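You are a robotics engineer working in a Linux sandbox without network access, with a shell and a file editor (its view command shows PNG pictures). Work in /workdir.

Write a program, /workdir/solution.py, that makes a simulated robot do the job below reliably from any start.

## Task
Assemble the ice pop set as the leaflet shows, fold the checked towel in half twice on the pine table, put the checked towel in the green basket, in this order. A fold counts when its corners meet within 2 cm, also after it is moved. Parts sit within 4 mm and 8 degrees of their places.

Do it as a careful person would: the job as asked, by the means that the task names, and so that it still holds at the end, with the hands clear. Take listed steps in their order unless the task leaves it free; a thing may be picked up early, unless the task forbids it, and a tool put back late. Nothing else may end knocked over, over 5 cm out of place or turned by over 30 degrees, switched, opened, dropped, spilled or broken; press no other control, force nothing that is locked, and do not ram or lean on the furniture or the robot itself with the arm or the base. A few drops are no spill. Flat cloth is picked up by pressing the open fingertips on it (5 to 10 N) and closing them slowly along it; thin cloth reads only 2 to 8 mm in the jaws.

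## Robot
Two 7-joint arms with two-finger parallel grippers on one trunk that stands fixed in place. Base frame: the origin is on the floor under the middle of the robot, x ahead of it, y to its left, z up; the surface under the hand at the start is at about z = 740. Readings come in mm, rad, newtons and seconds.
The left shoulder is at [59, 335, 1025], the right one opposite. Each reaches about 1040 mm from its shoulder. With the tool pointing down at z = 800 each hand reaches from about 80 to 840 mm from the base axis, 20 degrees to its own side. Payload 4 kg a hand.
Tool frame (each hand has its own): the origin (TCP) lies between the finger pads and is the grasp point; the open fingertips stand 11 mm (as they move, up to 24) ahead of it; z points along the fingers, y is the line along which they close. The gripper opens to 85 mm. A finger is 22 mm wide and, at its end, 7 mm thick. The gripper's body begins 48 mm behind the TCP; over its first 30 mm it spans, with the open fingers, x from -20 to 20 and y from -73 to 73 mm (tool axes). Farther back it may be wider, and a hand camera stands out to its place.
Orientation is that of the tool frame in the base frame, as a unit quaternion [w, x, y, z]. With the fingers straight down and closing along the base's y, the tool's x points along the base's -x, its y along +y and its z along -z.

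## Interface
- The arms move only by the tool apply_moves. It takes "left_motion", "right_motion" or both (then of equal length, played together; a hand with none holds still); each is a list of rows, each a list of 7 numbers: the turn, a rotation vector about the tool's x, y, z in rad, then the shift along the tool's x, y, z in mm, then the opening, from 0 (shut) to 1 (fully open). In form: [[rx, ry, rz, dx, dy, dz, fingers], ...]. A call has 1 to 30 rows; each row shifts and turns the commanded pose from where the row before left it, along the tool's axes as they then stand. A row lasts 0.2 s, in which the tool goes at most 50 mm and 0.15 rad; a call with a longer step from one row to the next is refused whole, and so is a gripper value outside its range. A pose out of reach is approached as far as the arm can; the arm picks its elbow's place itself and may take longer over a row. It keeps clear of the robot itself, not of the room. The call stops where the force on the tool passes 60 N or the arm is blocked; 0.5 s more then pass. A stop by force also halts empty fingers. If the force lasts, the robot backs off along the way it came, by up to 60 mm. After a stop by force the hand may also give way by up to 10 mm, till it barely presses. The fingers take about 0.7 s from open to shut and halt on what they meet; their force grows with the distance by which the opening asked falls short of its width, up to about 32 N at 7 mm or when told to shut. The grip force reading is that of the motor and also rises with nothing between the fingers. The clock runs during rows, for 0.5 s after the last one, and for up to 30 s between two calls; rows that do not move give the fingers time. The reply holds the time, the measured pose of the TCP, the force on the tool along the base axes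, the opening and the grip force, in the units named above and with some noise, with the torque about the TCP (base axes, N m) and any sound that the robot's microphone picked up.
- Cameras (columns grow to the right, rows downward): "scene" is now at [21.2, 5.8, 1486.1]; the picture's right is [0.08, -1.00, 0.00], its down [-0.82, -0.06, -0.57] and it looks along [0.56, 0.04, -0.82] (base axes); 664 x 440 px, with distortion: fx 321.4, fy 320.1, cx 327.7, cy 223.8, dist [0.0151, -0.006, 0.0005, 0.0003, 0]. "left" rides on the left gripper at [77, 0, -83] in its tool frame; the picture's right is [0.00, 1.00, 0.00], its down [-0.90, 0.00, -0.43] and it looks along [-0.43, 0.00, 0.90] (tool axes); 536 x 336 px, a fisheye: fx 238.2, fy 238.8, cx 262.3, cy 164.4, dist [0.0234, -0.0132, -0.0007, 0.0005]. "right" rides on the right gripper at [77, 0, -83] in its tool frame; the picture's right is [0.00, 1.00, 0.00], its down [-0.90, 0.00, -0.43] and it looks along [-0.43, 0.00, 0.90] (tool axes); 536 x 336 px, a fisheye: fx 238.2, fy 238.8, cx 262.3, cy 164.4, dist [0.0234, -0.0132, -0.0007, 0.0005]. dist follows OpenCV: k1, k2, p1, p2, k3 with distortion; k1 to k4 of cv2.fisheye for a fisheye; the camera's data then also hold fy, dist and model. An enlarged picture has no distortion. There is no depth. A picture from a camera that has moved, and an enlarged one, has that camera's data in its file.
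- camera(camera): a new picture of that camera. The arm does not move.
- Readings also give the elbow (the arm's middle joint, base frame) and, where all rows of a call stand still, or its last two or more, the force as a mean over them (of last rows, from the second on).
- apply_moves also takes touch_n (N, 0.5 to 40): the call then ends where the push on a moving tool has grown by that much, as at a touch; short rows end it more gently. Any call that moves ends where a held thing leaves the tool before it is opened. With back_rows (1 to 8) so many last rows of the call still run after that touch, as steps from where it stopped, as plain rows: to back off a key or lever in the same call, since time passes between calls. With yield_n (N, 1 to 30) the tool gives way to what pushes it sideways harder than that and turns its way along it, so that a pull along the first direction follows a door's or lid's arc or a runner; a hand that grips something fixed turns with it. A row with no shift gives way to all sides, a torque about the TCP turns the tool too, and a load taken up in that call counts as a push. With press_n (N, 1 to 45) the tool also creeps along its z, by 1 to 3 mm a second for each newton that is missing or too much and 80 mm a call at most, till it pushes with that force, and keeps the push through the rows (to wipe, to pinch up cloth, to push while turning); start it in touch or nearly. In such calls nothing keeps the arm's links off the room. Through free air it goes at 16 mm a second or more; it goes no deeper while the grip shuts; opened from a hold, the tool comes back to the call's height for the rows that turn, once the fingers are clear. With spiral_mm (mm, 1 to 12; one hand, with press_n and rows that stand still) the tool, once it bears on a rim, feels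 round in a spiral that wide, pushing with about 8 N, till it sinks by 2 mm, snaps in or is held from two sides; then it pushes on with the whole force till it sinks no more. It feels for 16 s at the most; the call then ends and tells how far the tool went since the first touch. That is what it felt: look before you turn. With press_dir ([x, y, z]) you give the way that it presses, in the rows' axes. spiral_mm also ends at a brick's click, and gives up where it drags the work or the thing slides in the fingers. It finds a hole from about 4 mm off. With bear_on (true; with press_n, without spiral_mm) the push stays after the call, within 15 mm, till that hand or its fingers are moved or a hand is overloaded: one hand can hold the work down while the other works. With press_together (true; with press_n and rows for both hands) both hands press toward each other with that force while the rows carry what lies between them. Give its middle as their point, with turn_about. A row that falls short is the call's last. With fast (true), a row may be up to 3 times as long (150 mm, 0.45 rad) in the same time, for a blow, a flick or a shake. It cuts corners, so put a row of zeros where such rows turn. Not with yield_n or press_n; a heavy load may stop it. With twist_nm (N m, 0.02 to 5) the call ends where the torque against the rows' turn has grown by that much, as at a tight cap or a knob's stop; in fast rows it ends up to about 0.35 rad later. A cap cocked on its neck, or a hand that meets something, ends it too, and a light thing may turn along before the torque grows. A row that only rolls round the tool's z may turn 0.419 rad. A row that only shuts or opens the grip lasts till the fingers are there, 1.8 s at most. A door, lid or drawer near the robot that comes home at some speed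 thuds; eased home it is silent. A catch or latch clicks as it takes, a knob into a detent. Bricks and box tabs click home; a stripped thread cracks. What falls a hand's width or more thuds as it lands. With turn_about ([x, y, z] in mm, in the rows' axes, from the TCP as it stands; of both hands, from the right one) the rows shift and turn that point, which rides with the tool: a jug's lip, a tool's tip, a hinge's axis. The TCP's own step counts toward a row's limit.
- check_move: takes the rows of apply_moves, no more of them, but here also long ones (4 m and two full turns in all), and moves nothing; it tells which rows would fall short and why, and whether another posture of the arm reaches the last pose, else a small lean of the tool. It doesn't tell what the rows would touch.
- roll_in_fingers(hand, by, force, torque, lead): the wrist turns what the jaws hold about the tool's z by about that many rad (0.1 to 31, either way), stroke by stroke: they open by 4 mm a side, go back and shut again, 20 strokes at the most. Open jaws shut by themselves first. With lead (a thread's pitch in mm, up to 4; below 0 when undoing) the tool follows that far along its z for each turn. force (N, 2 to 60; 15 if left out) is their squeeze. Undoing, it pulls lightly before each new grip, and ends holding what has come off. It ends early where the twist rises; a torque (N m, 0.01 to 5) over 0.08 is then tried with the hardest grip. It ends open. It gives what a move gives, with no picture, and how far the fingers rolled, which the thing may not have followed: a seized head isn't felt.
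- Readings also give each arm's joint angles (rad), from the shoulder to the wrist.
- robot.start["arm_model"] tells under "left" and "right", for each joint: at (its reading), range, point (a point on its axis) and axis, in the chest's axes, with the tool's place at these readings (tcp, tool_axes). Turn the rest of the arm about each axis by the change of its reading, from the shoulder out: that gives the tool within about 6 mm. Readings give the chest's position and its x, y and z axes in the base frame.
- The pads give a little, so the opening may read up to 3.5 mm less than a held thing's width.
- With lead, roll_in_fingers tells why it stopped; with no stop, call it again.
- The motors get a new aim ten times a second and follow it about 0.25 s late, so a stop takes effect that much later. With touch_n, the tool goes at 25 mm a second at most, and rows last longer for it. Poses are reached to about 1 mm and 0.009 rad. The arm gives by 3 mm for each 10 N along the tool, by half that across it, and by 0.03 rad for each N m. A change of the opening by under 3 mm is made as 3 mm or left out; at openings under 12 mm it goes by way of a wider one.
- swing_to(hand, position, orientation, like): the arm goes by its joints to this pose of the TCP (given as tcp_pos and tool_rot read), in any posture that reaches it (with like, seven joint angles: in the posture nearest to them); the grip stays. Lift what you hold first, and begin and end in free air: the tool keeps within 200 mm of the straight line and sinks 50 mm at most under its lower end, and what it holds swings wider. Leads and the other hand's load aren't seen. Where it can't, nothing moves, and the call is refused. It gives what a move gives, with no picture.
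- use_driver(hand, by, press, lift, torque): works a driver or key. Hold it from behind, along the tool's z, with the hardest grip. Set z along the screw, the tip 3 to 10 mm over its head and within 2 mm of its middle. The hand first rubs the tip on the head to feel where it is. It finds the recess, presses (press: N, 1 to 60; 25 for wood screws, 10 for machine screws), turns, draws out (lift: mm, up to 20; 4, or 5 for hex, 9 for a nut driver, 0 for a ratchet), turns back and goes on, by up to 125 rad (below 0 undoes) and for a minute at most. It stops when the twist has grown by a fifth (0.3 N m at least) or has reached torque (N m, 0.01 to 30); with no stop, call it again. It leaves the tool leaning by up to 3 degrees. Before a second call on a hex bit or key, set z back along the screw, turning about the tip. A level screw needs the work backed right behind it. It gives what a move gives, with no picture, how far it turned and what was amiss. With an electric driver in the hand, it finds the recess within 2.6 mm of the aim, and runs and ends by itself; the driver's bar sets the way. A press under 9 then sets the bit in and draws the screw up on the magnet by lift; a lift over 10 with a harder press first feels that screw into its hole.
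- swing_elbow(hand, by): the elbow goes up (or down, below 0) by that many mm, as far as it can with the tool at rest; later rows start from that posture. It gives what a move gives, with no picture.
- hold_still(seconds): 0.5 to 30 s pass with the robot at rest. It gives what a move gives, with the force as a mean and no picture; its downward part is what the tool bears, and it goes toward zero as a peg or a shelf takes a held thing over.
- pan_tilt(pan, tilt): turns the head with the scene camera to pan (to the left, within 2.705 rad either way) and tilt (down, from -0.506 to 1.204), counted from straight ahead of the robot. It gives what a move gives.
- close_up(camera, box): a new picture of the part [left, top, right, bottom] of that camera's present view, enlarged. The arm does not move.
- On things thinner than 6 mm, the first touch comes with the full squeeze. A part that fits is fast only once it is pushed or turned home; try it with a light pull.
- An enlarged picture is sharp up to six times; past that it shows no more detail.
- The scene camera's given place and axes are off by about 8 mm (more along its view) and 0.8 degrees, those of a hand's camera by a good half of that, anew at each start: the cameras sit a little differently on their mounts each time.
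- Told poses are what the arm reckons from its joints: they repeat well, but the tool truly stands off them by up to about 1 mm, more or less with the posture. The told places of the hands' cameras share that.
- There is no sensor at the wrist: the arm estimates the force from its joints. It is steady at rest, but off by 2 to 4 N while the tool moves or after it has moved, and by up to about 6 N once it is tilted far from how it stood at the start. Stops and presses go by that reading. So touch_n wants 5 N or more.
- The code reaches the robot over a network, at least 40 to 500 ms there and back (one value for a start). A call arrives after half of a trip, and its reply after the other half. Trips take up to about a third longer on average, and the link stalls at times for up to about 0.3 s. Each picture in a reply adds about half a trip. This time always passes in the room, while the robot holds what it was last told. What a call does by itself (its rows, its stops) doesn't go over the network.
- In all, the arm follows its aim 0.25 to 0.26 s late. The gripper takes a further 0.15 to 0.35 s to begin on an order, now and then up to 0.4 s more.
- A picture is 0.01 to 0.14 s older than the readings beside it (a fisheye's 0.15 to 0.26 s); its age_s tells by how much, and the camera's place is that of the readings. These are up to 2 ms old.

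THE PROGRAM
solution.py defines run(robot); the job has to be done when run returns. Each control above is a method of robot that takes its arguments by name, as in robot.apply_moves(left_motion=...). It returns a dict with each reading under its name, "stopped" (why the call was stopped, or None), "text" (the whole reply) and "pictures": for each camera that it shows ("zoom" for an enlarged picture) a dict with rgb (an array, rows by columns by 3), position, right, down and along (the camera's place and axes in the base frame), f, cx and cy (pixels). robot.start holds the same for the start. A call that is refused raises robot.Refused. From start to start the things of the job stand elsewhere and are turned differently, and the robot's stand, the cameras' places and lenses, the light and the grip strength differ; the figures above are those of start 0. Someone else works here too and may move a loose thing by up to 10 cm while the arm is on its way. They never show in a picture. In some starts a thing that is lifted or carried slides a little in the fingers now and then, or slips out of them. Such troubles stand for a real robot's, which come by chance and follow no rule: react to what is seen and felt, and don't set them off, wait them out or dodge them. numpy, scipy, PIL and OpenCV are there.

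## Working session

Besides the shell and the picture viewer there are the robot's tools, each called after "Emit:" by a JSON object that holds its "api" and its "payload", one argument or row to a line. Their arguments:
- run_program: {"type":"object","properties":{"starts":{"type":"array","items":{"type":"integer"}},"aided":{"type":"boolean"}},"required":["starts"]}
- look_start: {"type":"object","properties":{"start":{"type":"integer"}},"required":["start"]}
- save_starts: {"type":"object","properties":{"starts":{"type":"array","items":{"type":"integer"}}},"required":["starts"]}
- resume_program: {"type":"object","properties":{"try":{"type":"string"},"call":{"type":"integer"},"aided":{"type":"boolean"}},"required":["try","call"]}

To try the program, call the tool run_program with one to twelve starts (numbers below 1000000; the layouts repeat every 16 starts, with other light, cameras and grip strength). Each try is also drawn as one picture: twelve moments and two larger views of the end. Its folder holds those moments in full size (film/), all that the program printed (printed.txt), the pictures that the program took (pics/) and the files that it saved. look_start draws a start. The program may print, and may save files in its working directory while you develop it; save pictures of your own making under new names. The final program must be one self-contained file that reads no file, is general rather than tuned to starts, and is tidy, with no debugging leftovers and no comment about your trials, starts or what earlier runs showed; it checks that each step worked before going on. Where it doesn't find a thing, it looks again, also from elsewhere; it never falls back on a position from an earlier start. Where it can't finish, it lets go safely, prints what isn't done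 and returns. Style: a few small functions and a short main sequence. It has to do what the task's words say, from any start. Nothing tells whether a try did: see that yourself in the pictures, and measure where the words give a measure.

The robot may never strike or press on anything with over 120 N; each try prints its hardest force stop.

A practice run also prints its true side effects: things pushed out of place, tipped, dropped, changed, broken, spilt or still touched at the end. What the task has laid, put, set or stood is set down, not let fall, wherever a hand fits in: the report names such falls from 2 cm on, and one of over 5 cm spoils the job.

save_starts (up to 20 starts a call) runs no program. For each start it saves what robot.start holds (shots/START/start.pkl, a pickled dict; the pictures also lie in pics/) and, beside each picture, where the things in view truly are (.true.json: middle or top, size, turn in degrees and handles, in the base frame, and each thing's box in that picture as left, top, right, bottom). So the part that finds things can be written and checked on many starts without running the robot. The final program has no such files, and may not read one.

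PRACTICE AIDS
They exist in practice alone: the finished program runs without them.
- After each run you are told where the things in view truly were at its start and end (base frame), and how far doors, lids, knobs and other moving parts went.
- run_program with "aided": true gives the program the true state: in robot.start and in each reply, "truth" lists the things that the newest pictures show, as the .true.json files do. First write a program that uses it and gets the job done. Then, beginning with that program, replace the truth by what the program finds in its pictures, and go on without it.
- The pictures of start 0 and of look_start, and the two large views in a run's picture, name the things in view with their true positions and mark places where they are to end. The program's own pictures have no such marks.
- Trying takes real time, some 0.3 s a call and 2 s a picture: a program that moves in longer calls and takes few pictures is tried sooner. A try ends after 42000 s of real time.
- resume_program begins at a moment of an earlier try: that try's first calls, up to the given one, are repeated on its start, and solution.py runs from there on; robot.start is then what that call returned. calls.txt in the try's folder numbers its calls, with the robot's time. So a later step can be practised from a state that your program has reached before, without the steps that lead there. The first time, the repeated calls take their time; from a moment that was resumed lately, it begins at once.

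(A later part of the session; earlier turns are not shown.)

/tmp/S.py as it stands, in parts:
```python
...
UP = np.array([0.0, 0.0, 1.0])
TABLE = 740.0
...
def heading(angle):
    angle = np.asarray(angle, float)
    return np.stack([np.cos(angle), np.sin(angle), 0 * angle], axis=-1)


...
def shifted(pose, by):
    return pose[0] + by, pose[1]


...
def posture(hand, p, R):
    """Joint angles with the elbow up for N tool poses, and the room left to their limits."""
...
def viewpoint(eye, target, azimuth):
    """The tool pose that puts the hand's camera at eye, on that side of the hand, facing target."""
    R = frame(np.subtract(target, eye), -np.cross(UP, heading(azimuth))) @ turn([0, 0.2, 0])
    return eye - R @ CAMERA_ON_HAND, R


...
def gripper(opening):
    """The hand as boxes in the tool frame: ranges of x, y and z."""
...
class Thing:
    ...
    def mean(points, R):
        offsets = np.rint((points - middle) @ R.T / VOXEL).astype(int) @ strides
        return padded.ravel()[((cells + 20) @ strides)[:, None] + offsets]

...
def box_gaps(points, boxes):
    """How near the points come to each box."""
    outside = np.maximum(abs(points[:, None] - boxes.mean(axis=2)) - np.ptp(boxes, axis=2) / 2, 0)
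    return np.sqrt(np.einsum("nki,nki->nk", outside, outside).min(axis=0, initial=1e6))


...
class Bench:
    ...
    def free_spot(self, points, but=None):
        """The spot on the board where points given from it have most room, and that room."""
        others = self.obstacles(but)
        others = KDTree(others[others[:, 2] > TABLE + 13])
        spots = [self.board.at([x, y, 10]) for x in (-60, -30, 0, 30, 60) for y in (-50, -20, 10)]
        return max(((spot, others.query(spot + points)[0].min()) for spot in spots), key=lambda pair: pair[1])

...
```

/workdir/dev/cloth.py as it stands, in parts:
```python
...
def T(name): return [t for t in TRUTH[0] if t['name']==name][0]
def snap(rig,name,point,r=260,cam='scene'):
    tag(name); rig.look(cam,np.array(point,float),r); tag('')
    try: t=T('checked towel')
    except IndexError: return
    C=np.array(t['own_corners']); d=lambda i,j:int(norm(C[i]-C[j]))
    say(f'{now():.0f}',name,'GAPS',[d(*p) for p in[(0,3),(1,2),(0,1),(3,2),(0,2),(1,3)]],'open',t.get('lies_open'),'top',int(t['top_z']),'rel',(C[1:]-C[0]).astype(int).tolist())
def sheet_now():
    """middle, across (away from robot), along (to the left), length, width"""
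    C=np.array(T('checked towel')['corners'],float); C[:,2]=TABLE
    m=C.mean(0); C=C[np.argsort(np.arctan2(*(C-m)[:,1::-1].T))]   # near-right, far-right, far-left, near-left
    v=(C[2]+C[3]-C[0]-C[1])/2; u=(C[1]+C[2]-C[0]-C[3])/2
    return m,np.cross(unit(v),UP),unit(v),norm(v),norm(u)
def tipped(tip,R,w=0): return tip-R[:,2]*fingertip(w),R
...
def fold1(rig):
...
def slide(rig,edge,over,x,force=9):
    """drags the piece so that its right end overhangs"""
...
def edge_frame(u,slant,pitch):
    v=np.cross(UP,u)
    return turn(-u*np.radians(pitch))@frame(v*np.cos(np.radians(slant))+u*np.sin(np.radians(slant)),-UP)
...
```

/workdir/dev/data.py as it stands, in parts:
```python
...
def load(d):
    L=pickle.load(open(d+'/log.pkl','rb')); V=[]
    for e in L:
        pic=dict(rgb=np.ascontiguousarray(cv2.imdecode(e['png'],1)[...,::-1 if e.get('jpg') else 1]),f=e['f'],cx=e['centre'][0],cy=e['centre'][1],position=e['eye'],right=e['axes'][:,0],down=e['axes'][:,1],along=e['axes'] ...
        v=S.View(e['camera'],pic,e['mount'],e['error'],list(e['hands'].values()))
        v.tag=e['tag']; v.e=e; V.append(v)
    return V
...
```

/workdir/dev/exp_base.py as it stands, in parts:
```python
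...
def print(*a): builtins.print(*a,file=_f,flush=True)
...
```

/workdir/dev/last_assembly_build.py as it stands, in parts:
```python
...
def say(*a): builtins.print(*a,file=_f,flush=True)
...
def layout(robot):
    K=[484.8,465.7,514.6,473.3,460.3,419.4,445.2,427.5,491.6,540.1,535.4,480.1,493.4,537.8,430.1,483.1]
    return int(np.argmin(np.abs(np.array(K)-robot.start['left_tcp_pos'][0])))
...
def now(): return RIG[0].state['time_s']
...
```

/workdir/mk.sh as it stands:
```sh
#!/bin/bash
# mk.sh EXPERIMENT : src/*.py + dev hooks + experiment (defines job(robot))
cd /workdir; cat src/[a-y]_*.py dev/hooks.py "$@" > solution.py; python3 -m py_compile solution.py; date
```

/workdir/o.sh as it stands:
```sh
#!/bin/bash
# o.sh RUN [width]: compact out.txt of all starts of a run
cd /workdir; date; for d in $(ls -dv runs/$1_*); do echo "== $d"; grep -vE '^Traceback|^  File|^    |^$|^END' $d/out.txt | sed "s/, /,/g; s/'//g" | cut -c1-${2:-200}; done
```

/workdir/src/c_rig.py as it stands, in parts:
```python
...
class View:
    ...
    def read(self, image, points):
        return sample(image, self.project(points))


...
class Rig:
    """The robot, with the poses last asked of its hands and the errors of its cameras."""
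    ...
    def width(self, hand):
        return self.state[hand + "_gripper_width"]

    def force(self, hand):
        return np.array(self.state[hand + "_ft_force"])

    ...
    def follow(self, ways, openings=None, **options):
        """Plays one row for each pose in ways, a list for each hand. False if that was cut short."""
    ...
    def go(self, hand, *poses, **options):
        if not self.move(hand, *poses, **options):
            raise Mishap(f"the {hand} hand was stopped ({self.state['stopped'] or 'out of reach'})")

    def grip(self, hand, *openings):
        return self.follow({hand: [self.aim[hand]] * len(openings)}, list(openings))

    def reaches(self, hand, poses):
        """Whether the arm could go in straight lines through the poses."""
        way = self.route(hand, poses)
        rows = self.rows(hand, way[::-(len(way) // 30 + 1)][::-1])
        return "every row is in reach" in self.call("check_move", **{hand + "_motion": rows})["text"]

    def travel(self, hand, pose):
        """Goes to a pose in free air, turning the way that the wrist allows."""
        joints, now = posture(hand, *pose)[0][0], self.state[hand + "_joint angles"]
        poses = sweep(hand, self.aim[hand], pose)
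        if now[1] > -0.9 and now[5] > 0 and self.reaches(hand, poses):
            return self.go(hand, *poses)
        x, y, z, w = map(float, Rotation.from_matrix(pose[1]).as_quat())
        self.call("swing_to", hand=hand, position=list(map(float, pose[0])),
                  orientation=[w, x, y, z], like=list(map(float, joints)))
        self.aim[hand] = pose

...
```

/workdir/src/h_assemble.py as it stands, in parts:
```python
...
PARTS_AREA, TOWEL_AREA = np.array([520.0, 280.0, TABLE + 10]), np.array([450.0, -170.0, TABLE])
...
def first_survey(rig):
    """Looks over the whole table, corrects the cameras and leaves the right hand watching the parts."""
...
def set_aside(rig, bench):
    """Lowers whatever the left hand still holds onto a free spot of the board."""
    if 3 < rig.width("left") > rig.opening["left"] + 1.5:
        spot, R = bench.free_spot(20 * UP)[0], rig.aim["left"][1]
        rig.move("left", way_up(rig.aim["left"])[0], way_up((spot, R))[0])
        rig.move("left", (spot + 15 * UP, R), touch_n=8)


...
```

```bash
cd /workdir; cat src/e_shapes.py src/f_find.py
```

```text
# ---------------------------------------------------------------- shapes and colours

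RING = heading(np.arange(32) * np.pi / 16)


def box(x, y, z):
    return np.array([[a, b, c] for a in x for b in y for c in z], float)


def lathe(*rings, at=(0, 0, 0)):
    """A convex piece given by its rings (radius, height) round the z axis."""
    return np.concatenate([RING * r + UP * h + at for r, h in rings])


SOCKETS = np.array([[x, 5.8, 0.0] for x in (-96.0, -50.0, -4.0, 42.0)])
PIN = np.array([92.0, 5.8, 0.0])
DOT = np.array([0.0, -28.8, 8.0])
PEGS = np.array([[x, 72.0, 0.0] for x in (-93.0, -31.0, 31.0, 93.0)])
STICKS = ("red", "orange", "green", "purple")
STICK = [lathe((2.2, -44.5), (3.8, -40.5), (3.8, 3.5)), lathe((12.2, 3.5), (13.2, 5), (13.2, 9.5)),
         lathe((20, 9.5), (20, 12.6)), lathe((7.2, 12.6), (7.2, 38), (5.4, 42.8), (2, 44.5))]
SHAPES = {
    "rack": [box((-120, 120), (-32, 32), (0, 8)), lathe((2.7, 8), (2.7, 51), at=PIN),
             *[lathe((20.4, 8), (20.4, 36), at=socket) for socket in SOCKETS]],
    "board": [box((-120, 120), (-95, 95), (0, 10)), *[lathe((7.5, 10), (7.5, 62), at=peg) for peg in PEGS]],
    "mold": [lathe((14, -40), (15.3, -38.5), (16.7, 40))],
    "funnel": [lathe((22.2, -26), (22.2, -17), (6.6, 2)), lathe((6.6, 2), (5.9, 26))],
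    **{colour: STICK for colour in STICKS},
}


def gripper(opening):
    """The hand as boxes in the tool frame: ranges of x, y and z."""
    tip, y = fingertip(opening), opening / 2
    finger = [[(-11, 11), (y, y + 7), (tip - 38, tip)],
              [(-11, 11), (y + 7, y + 13.5), (tip - 40, tip - 6.5)],
              [(-19.5, 19.5), (min(y, 22), y + 31.5), (tip - 60, tip - 39)],
              [(-19.5, 19.5), (0, 74), (-100, tip - 60 - 0.25 * (85 - opening))]]
    mirrored = [[x, (-y[1], -y[0]), z] for x, y, z in finger]
    body = [[(-20, 20), (-38, 38), (-85, -47)], [(-40, 40), (-40, 40), (-200, -80)],
            [(-56, -30), (-18, 18), (-120, -81)], [(35, 108), (-20, 20), (-135, -72)],
            [(35, 78), (-46, 46), (-170, -135)], [(-48, 48), (-48, 48), (-360, -200)]]
    return np.array(finger + mirrored + body, float)


def ramp(value, zero, one):
    return np.clip((value - zero) / (one - zero), 0, 1)


def likeness(rgb, kind):
    """How much each pixel has the colour of that kind of thing, from 0 to 1."""
    r, g, b = cv2.split(cv2.log(cv2.GaussianBlur(rgb.astype(np.float32), (0, 0), 0.8) + 4))
    u, v = r - g, b - g
    tests = {
        "red": lambda: [ramp(u + 0.45 * v, 0.3, 0.75), ramp(u - 1.5 * v, 0.1, 0.6)],
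        "towel": lambda: [ramp(u + 0.8 * v, 0.12, 0.55), ramp(u - 1.5 * v, 0.1, 0.6)],
        "orange": lambda: [ramp(u, 0.39, 0.57), ramp(u + 0.15 * v, 0.25, 0.42),
                           ramp(u + 0.8 * v, 0.4, 0.15)],
        "green": lambda: [ramp(-u - 0.3 * v, 0.0, 0.55), ramp(u, 0.2, -0.2), ramp(u + v, -0.35, -0.7)],
        "basket": lambda: [ramp(-u - 0.45 * v, 0.1, 0.4)],
        "purple": lambda: [ramp(u + v, 0.15, 0.75), ramp(v, -0.05, 0.3)],
        "funnel": lambda: [ramp(-v - 1.3 * u, 0.25, 0.7), ramp(u, -0.15, 0.05), ramp(u + 0.15 * v, 0.38, 0.22)],
        "mold": lambda: [ramp(v - u, -0.65, 0.0), ramp(v - u, 0.8, 0.45), ramp(abs(u + v + 0.08), 0.4, 0.2),
                         ramp(g, 3.7, 4.1)],
        "rack": lambda: [ramp(v - u, -0.72, -0.4), ramp(v - u, 0.1, -0.1), ramp(abs(u + v + 0.08), 0.4, 0.2),
                         ramp(g, 3.9, 4.3)],
        "wood tone": lambda: [ramp(u + 0.35 * v, -0.05, 0.3)],
        "hole": lambda: [ramp(ndimage.grey_closing(r, 11) - r, 0.2, 1.0)],
        "clutter": lambda: [np.maximum(ramp(u - 0.4 * v, 0.38, 0.28), ramp(u, 0.15, 0.05))],
    }
    return np.min(tests[kind](), axis=0)


@dataclass(eq=False)
class Thing:
    """A thing of a known shape at a pose, and the share of its outline that the pictures showed."""
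    kind: str
    p: np.ndarray
    R: np.ndarray
    seen: float = 0.0

    @property
    def axis(self):
        return self.R[:, 2]

    def at(self, local):
        return self.p + np.asarray(local) @ self.R.T

    def pieces(self):
        return [self.at(piece) for piece in SHAPES[self.kind]]


def outline(view, thing, others):
    """Points on the thing's outline in the view that nothing hides, and their outward normals."""
    def hull_of(piece):
        pixels = np.clip(view.project(piece), -5000, 5000).astype(np.float32)
        corners = cv2.convexHull(pixels, returnPoints=False)[:, 0]
        return piece[corners], pixels[corners]

    def paint(pixels, margin):
        corners = np.int32(pixels * 16)
        cv2.fillConvexPoly(covered, corners, 1, shift=4)
        if margin:
            cv2.polylines(covered, [corners], True, 1, margin, shift=4)

    covered = np.zeros(view.rgb.shape[:2], np.uint8)
    scale = view.f / max((thing.p - view.eye) @ view.axes[:, 2], 30)
    points, normals = [], []
    for piece in thing.pieces():
        corners, pixels = hull_of(piece)
        paint(pixels, 0)
        sides = np.roll(pixels, -1, axis=0) - pixels
        ends = np.concatenate([[0], np.cumsum(norm(sides))])
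        along = np.arange(0.01, ends[-1], max(2.5 * scale, 2))
        k = np.searchsorted(ends, along) - 1
        share = (along - ends[k]) / (ends[k + 1] - ends[k])
        points.append(corners[k] + share[:, None] * (np.roll(corners, -1, axis=0) - corners)[k])
        normals.append(unit(sides[k])[:, ::-1] * [1, -1])
    points, normals = np.concatenate(points), np.concatenate(normals)
    hiding = [piece for other in others for piece in other.pieces() if piece[-1, 2] + piece[0, 2] > 2 * TABLE + 14
              and norm(piece.mean(axis=0) - view.eye) < norm(thing.p - view.eye) + 25]
    for piece in hiding + view.hands:
        if ((piece - view.eye) @ view.axes[:, 2]).min() > 5:
            paint(hull_of(piece)[1], int(2 * scale) + 1)
    free = view.shows(points, 3) & (sample(covered, view.project(points) + 1.8 * normals) == 0)
    return points[free], normals[free], scale


def edges(view, thing, others, reach):
    """The outline's points, how far the colour's edge lies outside each and how clear it is."""
    points, normals, scale = outline(view, thing, others)
    step = max(reach * scale / 8, 0.6)
    across = view.project(points)[:, None] + np.arange(-11, 12)[:, None] * step * normals[:, None]
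    sums = np.cumsum(sample(view.likeness(thing.kind), across), axis=1)
    drop = (2 * sums[:, 3:-3] - sums[:, :-6] - sums[:, 6:]) / 3
    offsets = (np.arange(17) - 7.5) * step / scale
    best = np.argmax((drop * np.exp(-0.5 * (offsets / max(reach, 1.5 / scale)) ** 2))[:, 1:-1], axis=1) + 1
    before, at, after = (drop[np.arange(len(best)), best + k] for k in (-1, 0, 1))
    offset = offsets[best] + np.clip(summit(before, at, after), -0.5, 0.5) * step / scale
    return points, normals @ view.axes[:, :2].T, offset, ramp(at, 0.06, 0.3), scale


COARSE, FINE = (7, 6, 5, 3.5, 2.5, 2, 1.5, 1.5), (3, 2.5, 2, 1.5, 1.5, 1.5)


def fit(thing, views, others=(), reaches=COARSE):
    """The thing moved so that its outline lies on the edges of its colour in all the views."""
    free = np.array([1, 1, 0, 0, 0, 1] if thing.kind == "rack" else [1, 1, 1, 1, 1, 0])
    for reach in reaches:
        stiffness, pull, support = np.diag([1, 1, 1, 400, 400, 400]) * 0.3, np.zeros(6), []
        for view in views:
            points, normals, offset, clear, scale = edges(view, thing, others, reach)
            rays = unit(points - view.eye)
            slant = rays @ view.axes[:, 2]
            normals = normals - view.axes[:, 2] * (np.sum(normals * rays, axis=1) / slant)[:, None]
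            local = normals @ thing.R
            moves = np.hstack([local, np.cross((points - thing.p) @ thing.R, local)]) * free
            weight = clear / (1 + (offset / (0.5 * reach)) ** 2) ** 2
            stiffness += moves.T * weight @ moves
            pull += moves.T @ (weight * offset)
            support.append([np.sum(clear / (1 + (offset / (0.6 + 0.6 / scale)) ** 2)), len(points)])
        change = np.linalg.solve(stiffness, pull)
        hits, counts = np.transpose(support)
        thing = Thing(thing.kind, thing.at(change[:3]), thing.R @ turn(change[3:]), hits.sum() / (counts.sum() + 10))
    return thing


# ---------------------------------------------------------------- finding the parts

AREA = np.array([[190.0, -200.0, TABLE + 2], [900.0, 680.0, TABLE + 150]])
VOXEL = 4.0


def votes(views, kind, points):
    """The mean likeness of the points over the views that show them."""
    shown = [view.shows(points) for view in views]
    total = sum(view.read(view.likeness(kind), points) * s for view, s in zip(views, shown))
    return total / np.maximum(sum(shown), 2.5)


@cache
def template(kind):
    """Points spread along the inside of a part, and points in a shell around it."""
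    rings = np.concatenate([piece[::len(RING)] for piece in SHAPES[kind]])
    k = np.arange(120)
    height = np.linspace(rings[0, 2] + 1, rings[-1, 2] - 1, len(k))
    radius, around = np.interp(height, rings[:, 2], rings[:, 0]), heading(2.39996 * k)
    inside = around * (0.6 * radius)[:, None] + UP * height[:, None]
    widest = rings[np.argmax(rings[:, 0])]
    brim = RING * (widest[0] - 4) + UP * widest[2]
    shell = around * (ndimage.maximum_filter(radius, 9) + 7)[:, None] + UP * height[:, None]
    ends = [RING[::3] * r + UP * (h + 8 * np.sign(h)) for r, _, h in rings[[0, -1]]]
    return np.concatenate([inside, brim]), np.concatenate([shell, *ends])


def directions(count):
    k = np.arange(count) + 0.5
    z = 1 - 2 * k / count
    return heading(2.39996 * k) * np.sqrt(1 - z * z)[:, None] + UP * z[:, None]


def upright_frame(axis):
    return frame(axis, [0.6, 0.8, 0.01])


def guesses(volume, kind):
    """The poses at which the part's template best matches the volume, best first."""
    inside, shell = template(kind)
    blobs = ndimage.gaussian_filter(volume, 2.2, mode="constant") - ndimage.gaussian_filter(volume, (7, 7, 2.2))
    blobs *= np.indices(volume.shape).sum(axis=0) % 2
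    blobs /= ndimage.maximum_filter(blobs, 15) + 0.1
    cells = np.column_stack(np.unravel_index(np.argsort(-blobs, axis=None)[:2500], volume.shape))
    padded = np.pad(volume, 20)
    padded[:, :, :19] = -1
    strides = np.array(padded.strides) // padded.itemsize
    middle, frames = bulk(kind), upright_frame(directions(160))

    def mean(points, R):
        offsets = np.rint((points - middle) @ R.T / VOXEL).astype(int) @ strides
        return padded.ravel()[((cells + 20) @ strides)[:, None] + offsets]

    scores = np.array([mean(inside, R).mean(axis=1) - 0.7 * mean(shell, R).clip(0).mean(axis=1) for R in frames])
    for n in np.argsort(-scores.max(axis=0)):
        R = frames[np.argmax(scores[:, n])]
        yield Thing(kind, AREA[0] + cells[n] * VOXEL - R @ middle, R)


def apart(a, b, by):
    """Whether the middle of a is farther than that from the axis of b."""
    offset = (a.p - b.p) @ b.R
    return norm(offset - UP * np.clip(offset[2], -35, 35)) > by


def bulk(kind):
    """Where a part is thickest, in its own frame."""
    return UP * {"mold": 0.0, "funnel": -14.0}.get(kind, 11.0)


def pointed(thing, axis):
    """The part turned about its bulk so that it points along axis."""
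    R = upright_frame(axis)
    return Thing(thing.kind, thing.at(bulk(thing.kind)) - R @ bulk(thing.kind), R)


def best_fit(guess, views, others):
    """The best fit from the guess, the guess end for end, and the guess upright."""
    part = fit(guess, views, others)
    if part.seen < 0.15:
        return part
    axes = [-part.axis, UP, *(directions(12) if part.kind == "funnel" else [])]
    fits = [part, *[fit(pointed(part, axis), views, others) for axis in axes]]
    return fit(max(fits, key=lambda thing: thing.seen), views, others, FINE)


def find_parts(views, kind, wanted, others):
    """Up to that many parts of one kind, apart from those among the others."""
    cells = np.moveaxis(np.mgrid[tuple(slice(a, b, VOXEL) for a, b in AREA.T)], 0, -1).astype(np.float32)
    volume = ramp(votes(views, kind, cells), 0.5 if kind == "mold" else 0.25, 1.0) ** 1.5
    known, found, tried = [thing for thing in others if thing.kind == kind], [], []
    for guess in guesses(volume, kind):
        if all(apart(guess, thing, 24) for thing in known + found) and all(apart(guess, t, 14) for t in tried):
            tried.append(guess)
            part = best_fit(guess, views, [*others, *found])
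            on_rack = any(t.kind == "rack" and norm((t.p - part.p)[:2]) < 130 for t in others)
            rests = -5 < np.concatenate(part.pieces())[:, 2].min() - TABLE < (100 if on_rack else 40)
            if part.seen > 0.35 and rests and all(apart(part, thing, 24) for thing in known + found):
                found.append(part)
            if sum(thing.seen > 0.6 for thing in found) >= wanted or len(tried) > 8 * wanted + 8:
                break
    return sorted(found, key=lambda thing: -thing.seen)[:wanted]


def best_matches(grid, maps, patterns, reach, angles):
    """The poses on the table at which the patterns, functions of x and y, match the maps; best first."""
    pitch = norm(grid[1, 0] - grid[0, 0])
    side = np.arange(-(reach // pitch), reach // pitch + 1) * pitch
    x, y = np.meshgrid(side, side, indexing="ij")
    scores = np.zeros((len(angles), *grid.shape[:2]), np.float32)
    for score, angle in zip(scores, angles):
        kernels = patterns(x * np.cos(angle) + y * np.sin(angle), y * np.cos(angle) - x * np.sin(angle))
        score += sum(cv2.filter2D(m.astype(np.float32), -1, k) for m, k in zip(maps, kernels))
    best = scores.max(axis=0)
    peaks = np.argwhere(best == ndimage.maximum_filter(best, int(100 / pitch)))
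    for i, j in sorted(peaks, key=lambda cell: -best[tuple(cell)]):
        yield np.append(grid[i, j, :2], TABLE), turn(UP * angles[scores[:, i, j].argmax()])


def rectangle(x, y, half_length, half_width, surround=1.0):
    """A pattern that adds up what is inside a rectangle, less what is just around it."""
    beyond = np.maximum(abs(x) - half_length, abs(y) - half_width)
    inside, around = beyond < 0, (beyond > 2) & (beyond < 18)
    return inside / inside.sum() - surround * around / around.sum()


def find_rack(views):
    """The rack, or None. Its coloured dots tell its ends apart."""
    def dots(rack):
        return sum(votes(views, colour, rack.at([socket + DOT]))[0] for colour, socket in zip(STICKS, SOCKETS))

    grid = table_grid(AREA[0][:2], AREA[1][:2], VOXEL, TABLE + 8)
    matches = best_matches(grid, [votes(views, "rack", grid)], lambda x, y: [rectangle(x, y, 120, 32, 1.4)],
                           150, np.arange(0, np.pi, 0.05))
    racks = [max((fit(Thing("rack", p, R * [end, end, 1]), views) for end in (1, -1)), key=dots)
             for p, R in islice(matches, 4)]
    rack = max(racks, key=lambda rack: rack.seen + 0.15 * dots(rack))
    return rack if dots(rack) > 0.4 and rack.seen > 0.25 else None


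def find_board(views):
    """The drying board: yellower than the table, with dark holes at the tops of its pegs."""
    def median(kind, z):
        grid = table_grid(AREA[0][:2], AREA[1][:2], 3, z)
        values = np.ma.array([view.read(view.likeness(kind), grid) for view in views],
                             mask=[~view.shows(grid) for view in views])
        return grid, np.ma.median(values, axis=0).filled(0)

    def patterns(x, y):
        pegs = sum(np.exp(-((x - a) ** 2 + (y - b) ** 2) / 12) for a, b, _ in PEGS)
        return rectangle(x, y, 120, 95), 3 * pegs / pegs.sum()

    grid, tone = median("wood tone", TABLE + 10)
    wood = median("clutter", TABLE + 10)[1] < 0.1
    yellower = np.clip((np.median(tone[wood & (tone > 0)]) - tone) / 0.12, -1, 1) * wood
    maps = [yellower, median("hole", TABLE + 61)[1]]
    return Thing("board", *next(best_matches(grid, maps, patterns, 180, np.arange(0, 2 * np.pi, 0.035))))


def find_clutter(views, things, board):
    """Points on whatever else stands on the table: tub, clothespins, basket and leaflet."""
    cells = np.moveaxis(np.mgrid[board.p[0] - 180:1000:5, -420:740:5, TABLE + 7:TABLE + 53:5], 0, -1)
    foreign, white, count = np.zeros((3, *cells.shape[:3]))
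    for view in views:
        known = np.zeros(view.rgb.shape[:2], np.uint8)
        for piece in view.hands + [piece for thing in things for piece in thing.pieces()]:
            if ((piece - view.eye) @ view.axes[:, 2]).min() > 5:
                cv2.fillConvexPoly(known, cv2.convexHull(np.int32(view.project(piece))), 1)
        shown = view.shows(cells) & (view.read(cv2.dilate(known, np.ones((7, 7))), cells) == 0)
        foreign += shown * view.read(ndimage.grey_closing(view.likeness("clutter"), 5), cells)
        white += shown * view.read(ndimage.grey_closing(view.likeness("rack"), 15), cells)
        count += shown
    solid = ndimage.binary_opening((count > 2) & (foreign > 0.85 * count), np.ones((3, 3, 1)))
    solid = np.logical_and.accumulate(solid, axis=2)
    tall = (solid & (white > 0.7 * count) & (cells[..., 0] > board.p[0]))[..., -1]
    tall = ndimage.binary_opening(tall, np.ones((5, 5)))
    wall = cells[tall & ~ndimage.binary_erosion(tall)][::2, -1]
    leaning = [wall + [0.3 * rise, 0, rise] for rise in range(0, 230, 10)]
    return np.concatenate([cells[solid & ~ndimage.binary_erosion(solid, border_value=1)],
                           cells[::2, ::2, -1][solid[::2, ::2, -1]], *leaning])
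```

```bash
cd /workdir; cat dev/data.py dev/tags.py; python3 - <<'E'
import json,glob
for f in sorted(glob.glob('shots/0/pics/*scene*.true.json')):
    for t in json.load(open(f)) if isinstance(json.load(open(f)),list) else json.load(open(f)).get('things',[]):
        if any(k in t['name'] for k in ('towel','table')): print(t)
E
./o.sh 014 150 | head -40
```

```text
"""offline helpers: load logged views"""
import pickle,glob,sys,cv2,numpy as np,os
def source():
    return ''.join(open(f).read() for f in sorted(glob.glob('/workdir/src/[a-y]_*.py')))
import types
S=types.ModuleType('S'); sys.modules['S']=S
open('/tmp/S.py','w').write(source())
exec(compile(source(),'/tmp/S.py','exec'),S.__dict__)
np.set_printoptions(suppress=True,linewidth=200,precision=2)
def load(d):
    L=pickle.load(open(d+'/log.pkl','rb')); V=[]
    for e in L:
        pic=dict(rgb=np.ascontiguousarray(cv2.imdecode(e['png'],1)[...,::-1 if e.get('jpg') else 1]),f=e['f'],cx=e['centre'][0],cy=e['centre'][1],position=e['eye'],right=e['axes'][:,0],down=e['axes'][:,1],along=e['axes'][:,2])
        v=S.View(e['camera'],pic,e['mount'],e['error'],list(e['hands'].values()))
        v.tag=e['tag']; v.e=e; V.append(v)
    return V
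def sheet(out,ims,nc,W=1700,labels=None):
    w=W//nc; h=int(w*max(i.shape[0]/i.shape[1] for i in ims)); T=[]
    for k,a in enumerate(ims):
        if a.ndim==2: a=np.dstack([np.clip(a*255 if a.dtype!=np.uint8 else a,0,255).astype(np.uint8)]*3)
        s=min(w/a.shape[1],h/a.shape[0]); a=cv2.resize(a,None,fx=s,fy=s,interpolation=cv2.INTER_AREA if s<1 else cv2.INTER_CUBIC)[:h,:w]
        im=np.zeros((h,w,3),np.uint8); im[:a.shape[0],:a.shape[1]]=a[:,:,::-1]
        if labels: cv2.putText(im,str(labels[k]),(3,14),0,0.5,(0,255,255),1)
        T.append(im)
    while len(T)%nc: T.append(T[0]*0)
    cv2.imwrite('/workdir/pics/'+out,np.vstack([np.hstack(T[i:i+nc]) for i in range(0,len(T),nc)]))
import json
def truth(layout):
    T={}
    for c in ['scene','left','right']:
        for t in json.load(open(f'/workdir/shots/{layout%16}/pics/000_{c}.true.json'))['things']:
            T[(t['name'],tuple(t.get('centre',t.get('top',[0]))))]=t
    return list(T.values())
def kind(name):
    for k in ('mold','funnel','rack'):
        if k in name: return k
    if 'stick' in name: return name.split()[0]
def loadc(d):
    V=load(d)
    if os.path.exists(d+'/err.pkl'):
        err=pickle.load(open(d+'/err.pkl','rb'))
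        for v in V: v.correct(err[v.camera])
    return V
def start_of(d): return int(d.rstrip('/').split('start')[1])
class Plot:
    def __init__(s,x0,x1,y0,y1,W=600,H=600,step=.5):
        s.b=(x0,x1,y0,y1); s.im=np.full((H,W,3),255,np.uint8)
        for x in np.arange(np.ceil(x0/step)*step,x1,step): cv2.line(s.im,s.px(x,y0),s.px(x,y1),(215,)*3); cv2.putText(s.im,f'{x:g}',s.px(x,y0),0,.4,(0,0,0))
        for y in np.arange(np.ceil(y0/step)*step,y1,step): cv2.line(s.im,s.px(x0,y),s.px(x1,y),(215,)*3); cv2.putText(s.im,f'{y:g}',s.px(x0,y),0,.4,(0,0,0))
    def px(s,x,y):
        x0,x1,y0,y1=s.b;H,W=s.im.shape[:2]; return int((x-x0)/(x1-x0)*W),int(H-1-(y-y0)/(y1-y0)*H)
    def dot(s,q,c,r=2,fill=-1):
        for x,y in np.reshape(q,(-1,2)): cv2.circle(s.im,s.px(x,y),r,c,fill)

def overlay(v,things,others=(),z=1):
    im=cv2.resize(v.rgb,None,fx=z,fy=z,interpolation=cv2.INTER_CUBIC)
    for t in things:
        P,N,sc=S.outline(v,t,others)
        for q in v.project(P): cv2.circle(im,tuple(np.int32(((q+.5)*z-.5)*16)),12,(0,255,255),-1,cv2.LINE_AA,4)
    return im
"""tags.py OUT NCOL run:tag[:k] ... ; run like 013_start4 ; tag may be comma list"""
import sys; sys.path.insert(0,'/workdir/dev')
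from data import *
ims=[];lab=[]
for a in sys.argv[3:]:
    runs,tags=a.split(':')
    n,starts=runs.split('_')
    for s in starts.split(','):
        L=pickle.load(open(f'/workdir/runs/{n}_start{s}/log.pkl','rb'))
        for t in tags.split(','):
            t,_,k=t.partition('#')
            es=[e for e in L if e['tag']==t]
            for e in (es[int(k):][:1] if k else es):
                ims.append(cv2.imdecode(e['png'],1)[...,::-1]); lab.append(f'{s} {t}')
sheet(sys.argv[1],ims,int(sys.argv[2]),labels=lab)
{'name': 'checked towel', 'centre': [419.0, -76.0, 741.0], 'corners': [[246.0, 158.0, 741.0], [285.0, -331.0, 744.0], [591.0, -312.0, 741.0], [560.0, 180.0, 741.0]], 'top_z': 756.0, 'own_corners': [[246.0, 158.0, 741.0], [285.0, -331.0, 744.0], [591.0, -312.0, 741.0], [560.0, 180.0, 741.0]], 'lies_open': 0.98, 'box': [267, 210, 476, 322]}
{'name': 'pine table', 'top': [660.0, 555.0, 740.0], 'size': [1860.0, 830.0], 'yaw': 90.0}
{'name': 'towel basket', 'top': [848.0, 31.0, 744.0], 'size': [314.0, 214.0], 'yaw': -93.0}
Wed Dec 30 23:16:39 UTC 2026
== runs/014_start0
{pe: 105,over: 35,off: -28,pull: 0,path: 0}
pinch w [2.3,2.3]
38 fold1 GAPS [3,8,495,498,500,493] open 0.5 top 758 rel [[36,-494,5],[36,-499,-2],[2,-2,-2]]
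  slide F [0.9 3.7 8.2] z 756.2 756.0
  46.1  apply r [ 494.2 -339.4  833.1] F [2.3,-0.7,-0.3] w 75.2 0.0 q [ 0.5  0.7  0.8  1.9 -0.6  0.9 -1. ] stopped in row 3 (right hand): the held thi
49 slid GAPS [4,13,495,491,494,492] open 0.51 top 749 rel [[26,-495,-9],[28,-493,-22],[2,-3,-2]]
  over 24.9 yaw 2.8 L,W 489 495 157
57 flat GAPS [4,7,496,497,500,493] open 0.51 top 749 rel [[26,-496,1],[29,-500,-5],[2,-3,-2]]
  flat w 2.3 slant 0 flap 21.7 F [ 3.2 -4.1 -2.1] err [ 0.47 -1.15  0.6 ]
61 top2 GAPS [4,14,331,344,345,330] open 0.28 top 988 rel [[12,-232,236],[15,-243,245],[2,-3,-2]]
64 down2 GAPS [4,19,31,44,42,33] open 0.26 top 787 rel [[8,10,29],[6,-5,42],[3,-3,-2]]
74 fold2 GAPS [4,3,21,25,22,24] open 0.27 top 767 rel [[-3,21,-2],[-1,22,1],[2,-3,-2]]
  slide F [1.7 3.6 8.7] z 758.4 757.3
  85.4  apply r [ 469.6 -340.1  835.3] F [0.5,-0.6,-1.1] w 75.2 0.1 q [ 0.2  0.5  0.3  1.9 -0.2  0.7 -1.3] stopped in row 3 (right hand): the held thi
88 slid GAPS [4,3,21,24,21,24] open 0.27 top 765 rel [[-2,21,-2],[-1,21,1],[2,-3,-2]]
  over 33.0 yaw -0.2 L,W 254 252 150
96 flat GAPS [4,3,21,24,21,24] open 0.27 top 765 rel [[-2,21,-2],[-1,21,1],[2,-3,-2]]
  flat w 4.3 slant 15 flap 26.1 F [ 3.6 -5.1 -3.2] err [-0.23 -1.21 -0.2 ]
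  way [[180,308,45,40],[180,250,45,35],[90,223,50,25],[-55,80,60,15],[-92,20,70,15]]
100 hang GAPS [11,10,26,34,25,32] open 0.06 top 1084 rel [[-2,6,-26],[-11,8,-21],[11,-4,2]]
110 in GAPS [8,8,35,40,32,42] open 0.27 top 789 rel [[1,35,-1],[-7,32,-1],[5,-7,-1]]
118 end GAPS [8,8,36,41,33,43] open 0.29 top 761 rel [[1,36,-1],[-7,33,-1],[5,-7,-1]]
== runs/014_start1
{pe: 120,over: 35,off: -28,pull: 0,path: 1}
pinch w [4.0,2.5]
44 fold1 GAPS [4,7,495,497,499,493] open 0.5 top 757 rel [[25,-495,3],[28,-499,-2],[3,-2,-2]]
  slide F [1.5 3.5 8.8] z 755.9 755.6
  52.5  apply r [ 492.4 -439.8  832.4] F [1.5,1.6,-0.1] w 72.8 0.2 q [-0.1  0.6  0.3  1.8 -0.2  0.8 -1.1] stopped in row 3 (right hand): the held thin
56 slid GAPS [4,13,495,492,495,493] open 0.51 top 756 rel [[25,-495,-6],[28,-494,-19],[3,-2,-2]]
  over 24.6 yaw 2.5 L,W 489 495 155
65 flat GAPS [4,7,495,497,499,493] open 0.51 top 756 rel [[25,-495,0],[29,-499,-5],[3,-2,-2]]
  flat w 2.8 slant 20 flap 18.5 F [ 2.5  0.5 -0.4] err [-0.25 -1.16 -0.7 ]
69 top2 GAPS [4,8,340,347,347,340] open 0.29 top 988 rel [[14,-243,238],[17,-246,245],[3,-2,-2]]
73 down2 GAPS [3,14,31,46,45,33] open 0.25 top 787 rel [[5,-1,31],[7,-7,44],[3,-1,-2]]
83 fold2 GAPS [4,7,13,19,18,14] open 0.26 top 774 rel [[5,12,-2],[8,16,4],[3,-2,-2]]
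  slide F [0.7 4.4 9.1] z 757.4 757.0
  95.2  apply r [ 469.5 -440.1  834.7] F [1.7,2.1,-0.4] w 73.2 0.0 q [-0.   0.6  0.3  1.9 -0.3  0.7 -1.1] stopped in row 3 (right hand): the held thin
98 slid GAPS [4,7,13,19,18,14] open 0.25 top 775 rel [[6,12,-2],[8,16,4],[3,-2,-2]]
```

```bash
cd /workdir; python3 dev/tags.py m.png 4 014_1,4,6,10:top2,hang,in,end 2>&1 | tail -3
```

```text
(no output)
```

View /workdir/pics/m.png

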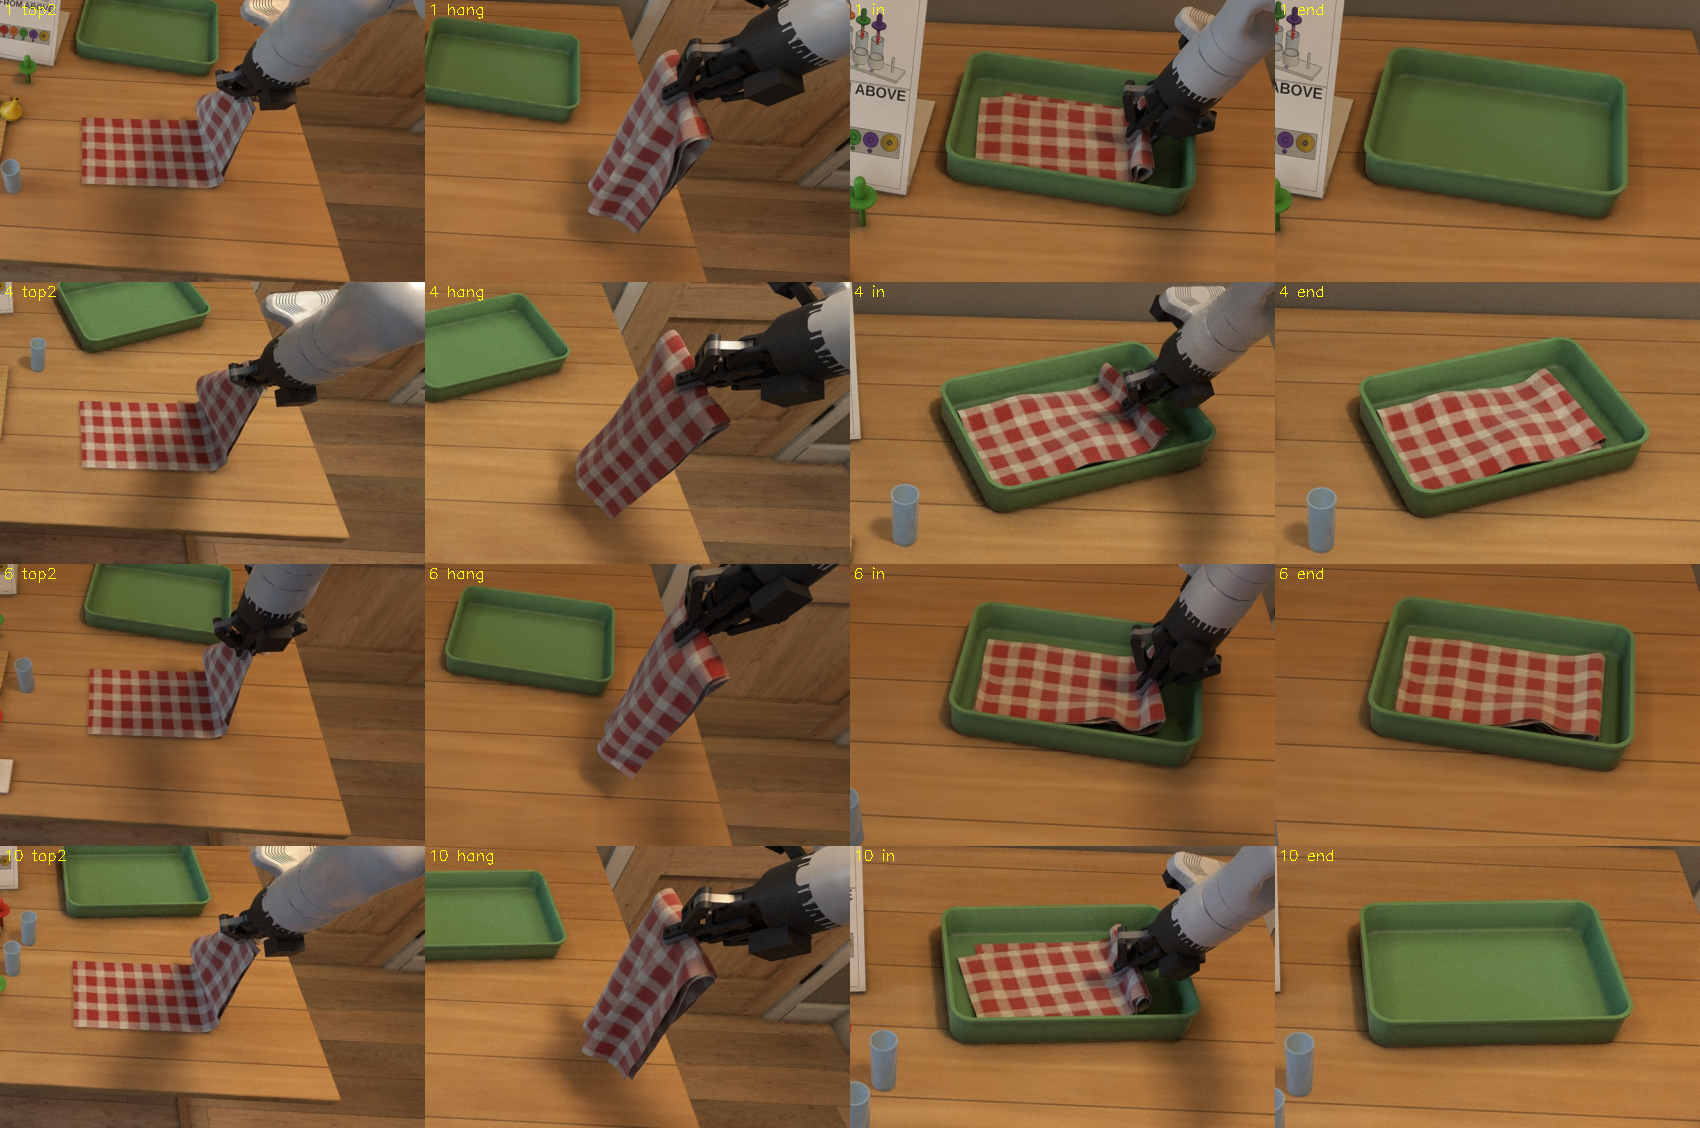

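```bash
cd /workdir; python3 - <<'E'
import re
s=open('src/c_rig.py').read()
s=s.replace('''        if now[1] > -0.9 and now[5] > 0 and self.reaches(hand, poses):
''','''        elbow_up = abs(now[0]) < 2 and now[1] > -0.9 and abs(now[2]) < 1.2 and now[5] > 0
        if elbow_up and self.reaches(hand, poses):
''')
open('src/c_rig.py','w').write(s)
s=open('src/h_assemble.py').read()
s=s.replace("bench.free_spot(20 * UP)[0]","bench.free_spot(20 * UP[None])[0]")
open('src/h_assemble.py','w').write(s)
E
cat > dev/c2.py <<'E'
def take_edge(rig,piece,edge,offset,t,thick=3):
    m,u,v,L,W=piece
    tip=edge_tip(piece,edge,offset,t)+UP*thick
    R=edge_frame(u,t,0)
    rig.opening['right']=85
    rig.travel('right',tipped(tip-v*55+UP*170,edge_frame(u,t,40)))
    rig.go('right',tipped(tip-v*45+UP*60,R),tipped(tip-v*45-UP*12,R),tipped(tip-UP*12,R),step=35)
    ws=[60,35,14,0,0]
    rig.follow({'right':[tipped(tip-UP*12*w/85,R) for w in ws]},ws)
    snap(rig,'flat',tip,70,'right')
    flap=L/2-(m-tip)@v
    say('  flat w',rig.width('right'),'slant',t,'flap',round(flap,1),'F',rig.force('right'))
    return flap
def edge_tip(piece,edge,offset,t):
    m,u,v,L,W=piece
    P=m+u*offset; y=edge-4-11*abs(np.sin(np.radians(t)-np.arctan2(u[1],u[0])))
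    return P+v*(y-P[1])/v[1]
def fold2(rig,piece,edge,V):
    m,u,v,L,W=piece; D=L-27
    UPW=[(5,35,15),(40,200,50),(20,D-60,65),(-30,D+15,65)]
    OUT=[[(-20,D-90,70),(200,300,90),(430,150,105)],[(30,D+5,70),(130,D-45,80),(290,320,95),(430,150,105)]][V['lay']]
    def at(t,s,z,pitch): return tipped(edge_tip(piece,edge,V['off'],t)+v*s+UP*z,edge_frame(u,t,pitch))
    t=next(t for t in range(0,60,5) if min(posture('right',*at(t,*k))[1][0] for k in [(-45,0,0),(0,0,0),*UPW,*OUT,(45,15,V['pe'])])>.04)
    flap=take_edge(rig,piece,edge,V['off'],t)
    base=edge_tip(piece,edge,V['off'],t)
    rig.go('right',*[at(t,*k) for k in UPW],step=30)
    snap(rig,'hang1',base+UP*250,330)
    rig.go('right',*[at(t,*k) for k in OUT],step=30)
    snap(rig,'drag',base+v*230+UP*60,280)
    r=L/2-flap
    rig.go('right',at(t,350,200,95),at(t,265,.95*r,85),step=30)
    snap(rig,'top2',base+v*130+u*35,200); snap(rig,'top2r',base+v*100+u*35,170,'right')
    C=np.array(T('checked towel')['own_corners']); B=C[np.argsort(C[:,2])[:2]].mean(0); B[2]=TABLE
    goal=B+u*(W/2+V['off'])+v*flap; say('  B',np.round((B-base)@np.array([u,v]).T+[W/2+V['off'],0]))
    def to(s,z,pitch): return tipped(goal+v*s+UP*z,edge_frame(u,t,pitch))
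    pe=V['pe']
    rig.go('right',to(r,.97*r,85),to(.5*r,.8*r,60),to(.17*r,.45*r,pe),to(V['pull'],20,pe),step=25)
    snap(rig,'down2',goal,90,'right')
    rig.grip('right',16,16)
    p,R=rig.aim['right']
    rig.go('right',(p-v*25+UP*4,R),(p-v*40+UP*50,R),step=12)
    rig.go('right',(p+UP*170-v*40,R))
    rig.travel('right',viewpoint(goal+v*60+UP*400+[-60,0,0],goal+v*100+u*35,np.pi))
    snap(rig,'fold2r',goal+v*100+u*35,190,'right')
    rig.go('right',shifted(rig.aim['right'],[0,-200,-60]))
    snap(rig,'fold2',goal+v*100+u*35,190)
def stow(rig,piece,edge,V,B):
    off=V['off2']
    b=np.array(B['top']); b[2]=TABLE; a=np.radians(B['yaw']); left=heading(a)*np.sign(np.sin(a)); far=np.cross(left,UP)
    rim=np.array([b+left*s+far*f+UP*z for z in (20,35,50) for s in np.linspace(-157,157,60) for f in (-107,107)]+[b+left*s+far*f+UP*z for z in (20,35,50) for s in (-157,157) for f in np.linspace(-107,107,40)])
    def wp(s,z,pitch,t): return tipped(b+far*(off+5)+left*s+UP*z,edge_frame(far,t,pitch))
    def choose(s,z,pitch,t0):
        c=sorted((abs(t-t0)+.3*abs(p-pitch)+1.5*dz,dz,p,t) for t in range(-20,65,5) for p in range(45,101,5) for dz in (0,5,10,15))
        for _,dz,p,t in c:
            P=wp(s,z+dz,p,t)
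            if posture('right',*P)[1][0]>.1 and box_gaps((rim-P[0])@P[1],gripper(28)).min()>4: return s,z+dz,p,t
    t_end=choose(-88,22,65,0)[3]; t_start=choose(175,240,55,0)[3]
    m,u,v,L,W=piece
    t=next(t for t in range(max(t_end,t_start-20,0),60,5) if min(posture('right',*tipped(edge_tip(piece,edge,off,t)-v*d,edge_frame(u,t,0)))[1][0] for d in (0,45))>.03)
    flap=take_edge(rig,piece,edge,off,t,5); tip=edge_tip(piece,edge,off,t)
    r=L-flap
    way={0:[(175,r+80,55),(175,r+22,55),(90,r-5,55),(-55,80,60),(-88,22,65)],
         1:[(135,r+80,70),(135,r+10,70),(60,r-20,65),(-55,90,60),(-88,22,65)]}[V['path']]
    W=[choose(*k,t) for k in way]; say('  way',np.array(W).astype(int).tolist())
    def at(s,z,pitch): return tipped(tip+v*s+UP*z,edge_frame(u,t,pitch))
    rig.go('right',at(5,35,15),at(.4*r,.6*r,50),at(r*.8,r+80,70),step=30)
    snap(rig,'hang',tip+v*r*.8+UP*200,200)
    W=[wp(*k) for k in W]
    rig.go('right',W[0],step=30)
    rig.go('right',*W[1:],step=20)
    snap(rig,'in',b,200)
    rig.grip('right',28,28)
    p,R=rig.aim['right']
    rig.go('right',(p-left*12+UP*15,R),(p-left*25+UP*45,R),step=10)
    rig.go('right',(p+UP*150,R),(np.array([550,-500,1000.]),R))
    snap(rig,'end',b,190)
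def job(robot):
    rig=Rig(robot); L=layout(robot)
    B=T('towel basket'); edge=T('pine table')['top'][1]-930
    k=[0,1,2,3,4,5,6,7,9,10,11,15].index(L)
    V=dict(lay=k%2,pe=[45,60][k//2%2],off=[-35,-18,-35][k//4],off2=[-35,-20][k//2%2],pull=0,path=int(k%3==1),over=33)
    say(V)
    first_survey(rig)
    rig.go('left',shifted(rig.aim['left'],[-60,300,0]))
    snap(rig,'flat0',TOWEL_AREA,330); snap(rig,'basket',[800,-100,740],330); snap(rig,'edge',[450,-480,740],260)
    fold1(rig)
    piece=slide(rig,edge,V['over'],sheet_now()[0][0]); piece=(piece[0]-piece[2]*(497-piece[3])/2,*piece[1:3],497,157)
    fold2(rig,piece,edge,V)
    piece=slide(rig,edge,V['over'],min(sheet_now()[0][0],470))
    stow(rig,piece,edge,V,B)
E
grep -n "return m+v" dev/cloth.py; grep -n "L,W" runs/014_start*/out.txt | head -30
```

```text
61:    return m+v*(L1-L)/2,u,v,L,W
runs/014_start0/out.txt:7:  over 24.9 yaw 2.8 L,W 489 495 157
runs/014_start0/out.txt:16:  over 33.0 yaw -0.2 L,W 254 252 150
runs/014_start1/out.txt:7:  over 24.6 yaw 2.5 L,W 489 495 155
runs/014_start1/out.txt:16:  over 33.0 yaw -0.2 L,W 236 235 155
runs/014_start10/out.txt:8:  over 26.4 yaw 1.6 L,W 491 495 155
runs/014_start10/out.txt:16:  over 33.5 yaw -0.4 L,W 237 235 157
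runs/014_start11/out.txt:7:  over 30.7 yaw 2.3 L,W 489 491 156
runs/014_start11/out.txt:16:  over 40.2 yaw 0.1 L,W 256 247 153
runs/014_start15/out.txt:7:  over 32.1 yaw 2.4 L,W 489 490 156
runs/014_start15/out.txt:16:  over 41.4 yaw -0.6 L,W 237 230 164
runs/014_start2/out.txt:7:  over 30.8 yaw 2.2 L,W 489 490 155
runs/014_start2/out.txt:16:  over 39.9 yaw -0.2 L,W 255 248 158
runs/014_start3/out.txt:6:  over 27.9 yaw 1.7 L,W 486 494 156
runs/014_start4/out.txt:6:  over 24.1 yaw 2.3 L,W 489 495 158
runs/014_start4/out.txt:14:  over 32.6 yaw 0.2 L,W 240 239 161
runs/014_start5/out.txt:13:  over 32.4 yaw 0.3 L,W 495 495 153
runs/014_start5/out.txt:21:  over 29.9 yaw 1.7 L,W 239 240 156
runs/014_start6/out.txt:6:  over 31.3 yaw 2.2 L,W 488 489 158
runs/014_start6/out.txt:15:  over 41.1 yaw -0.6 L,W 261 256 158
runs/014_start7/out.txt:7:  over 32.7 yaw 2.1 L,W 490 490 156
runs/014_start7/out.txt:16:  over 41.2 yaw -0.1 L,W 238 224 164
runs/014_start9/out.txt:7:  over 25.6 yaw 2.1 L,W 489 495 155
runs/014_start9/out.txt:16:  over 32.9 yaw 0.2 L,W 261 260 143
```

```bash
cd /workdir; ./mk.sh dev/cloth.py dev/c2.py
```

```text
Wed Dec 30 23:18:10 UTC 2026
```

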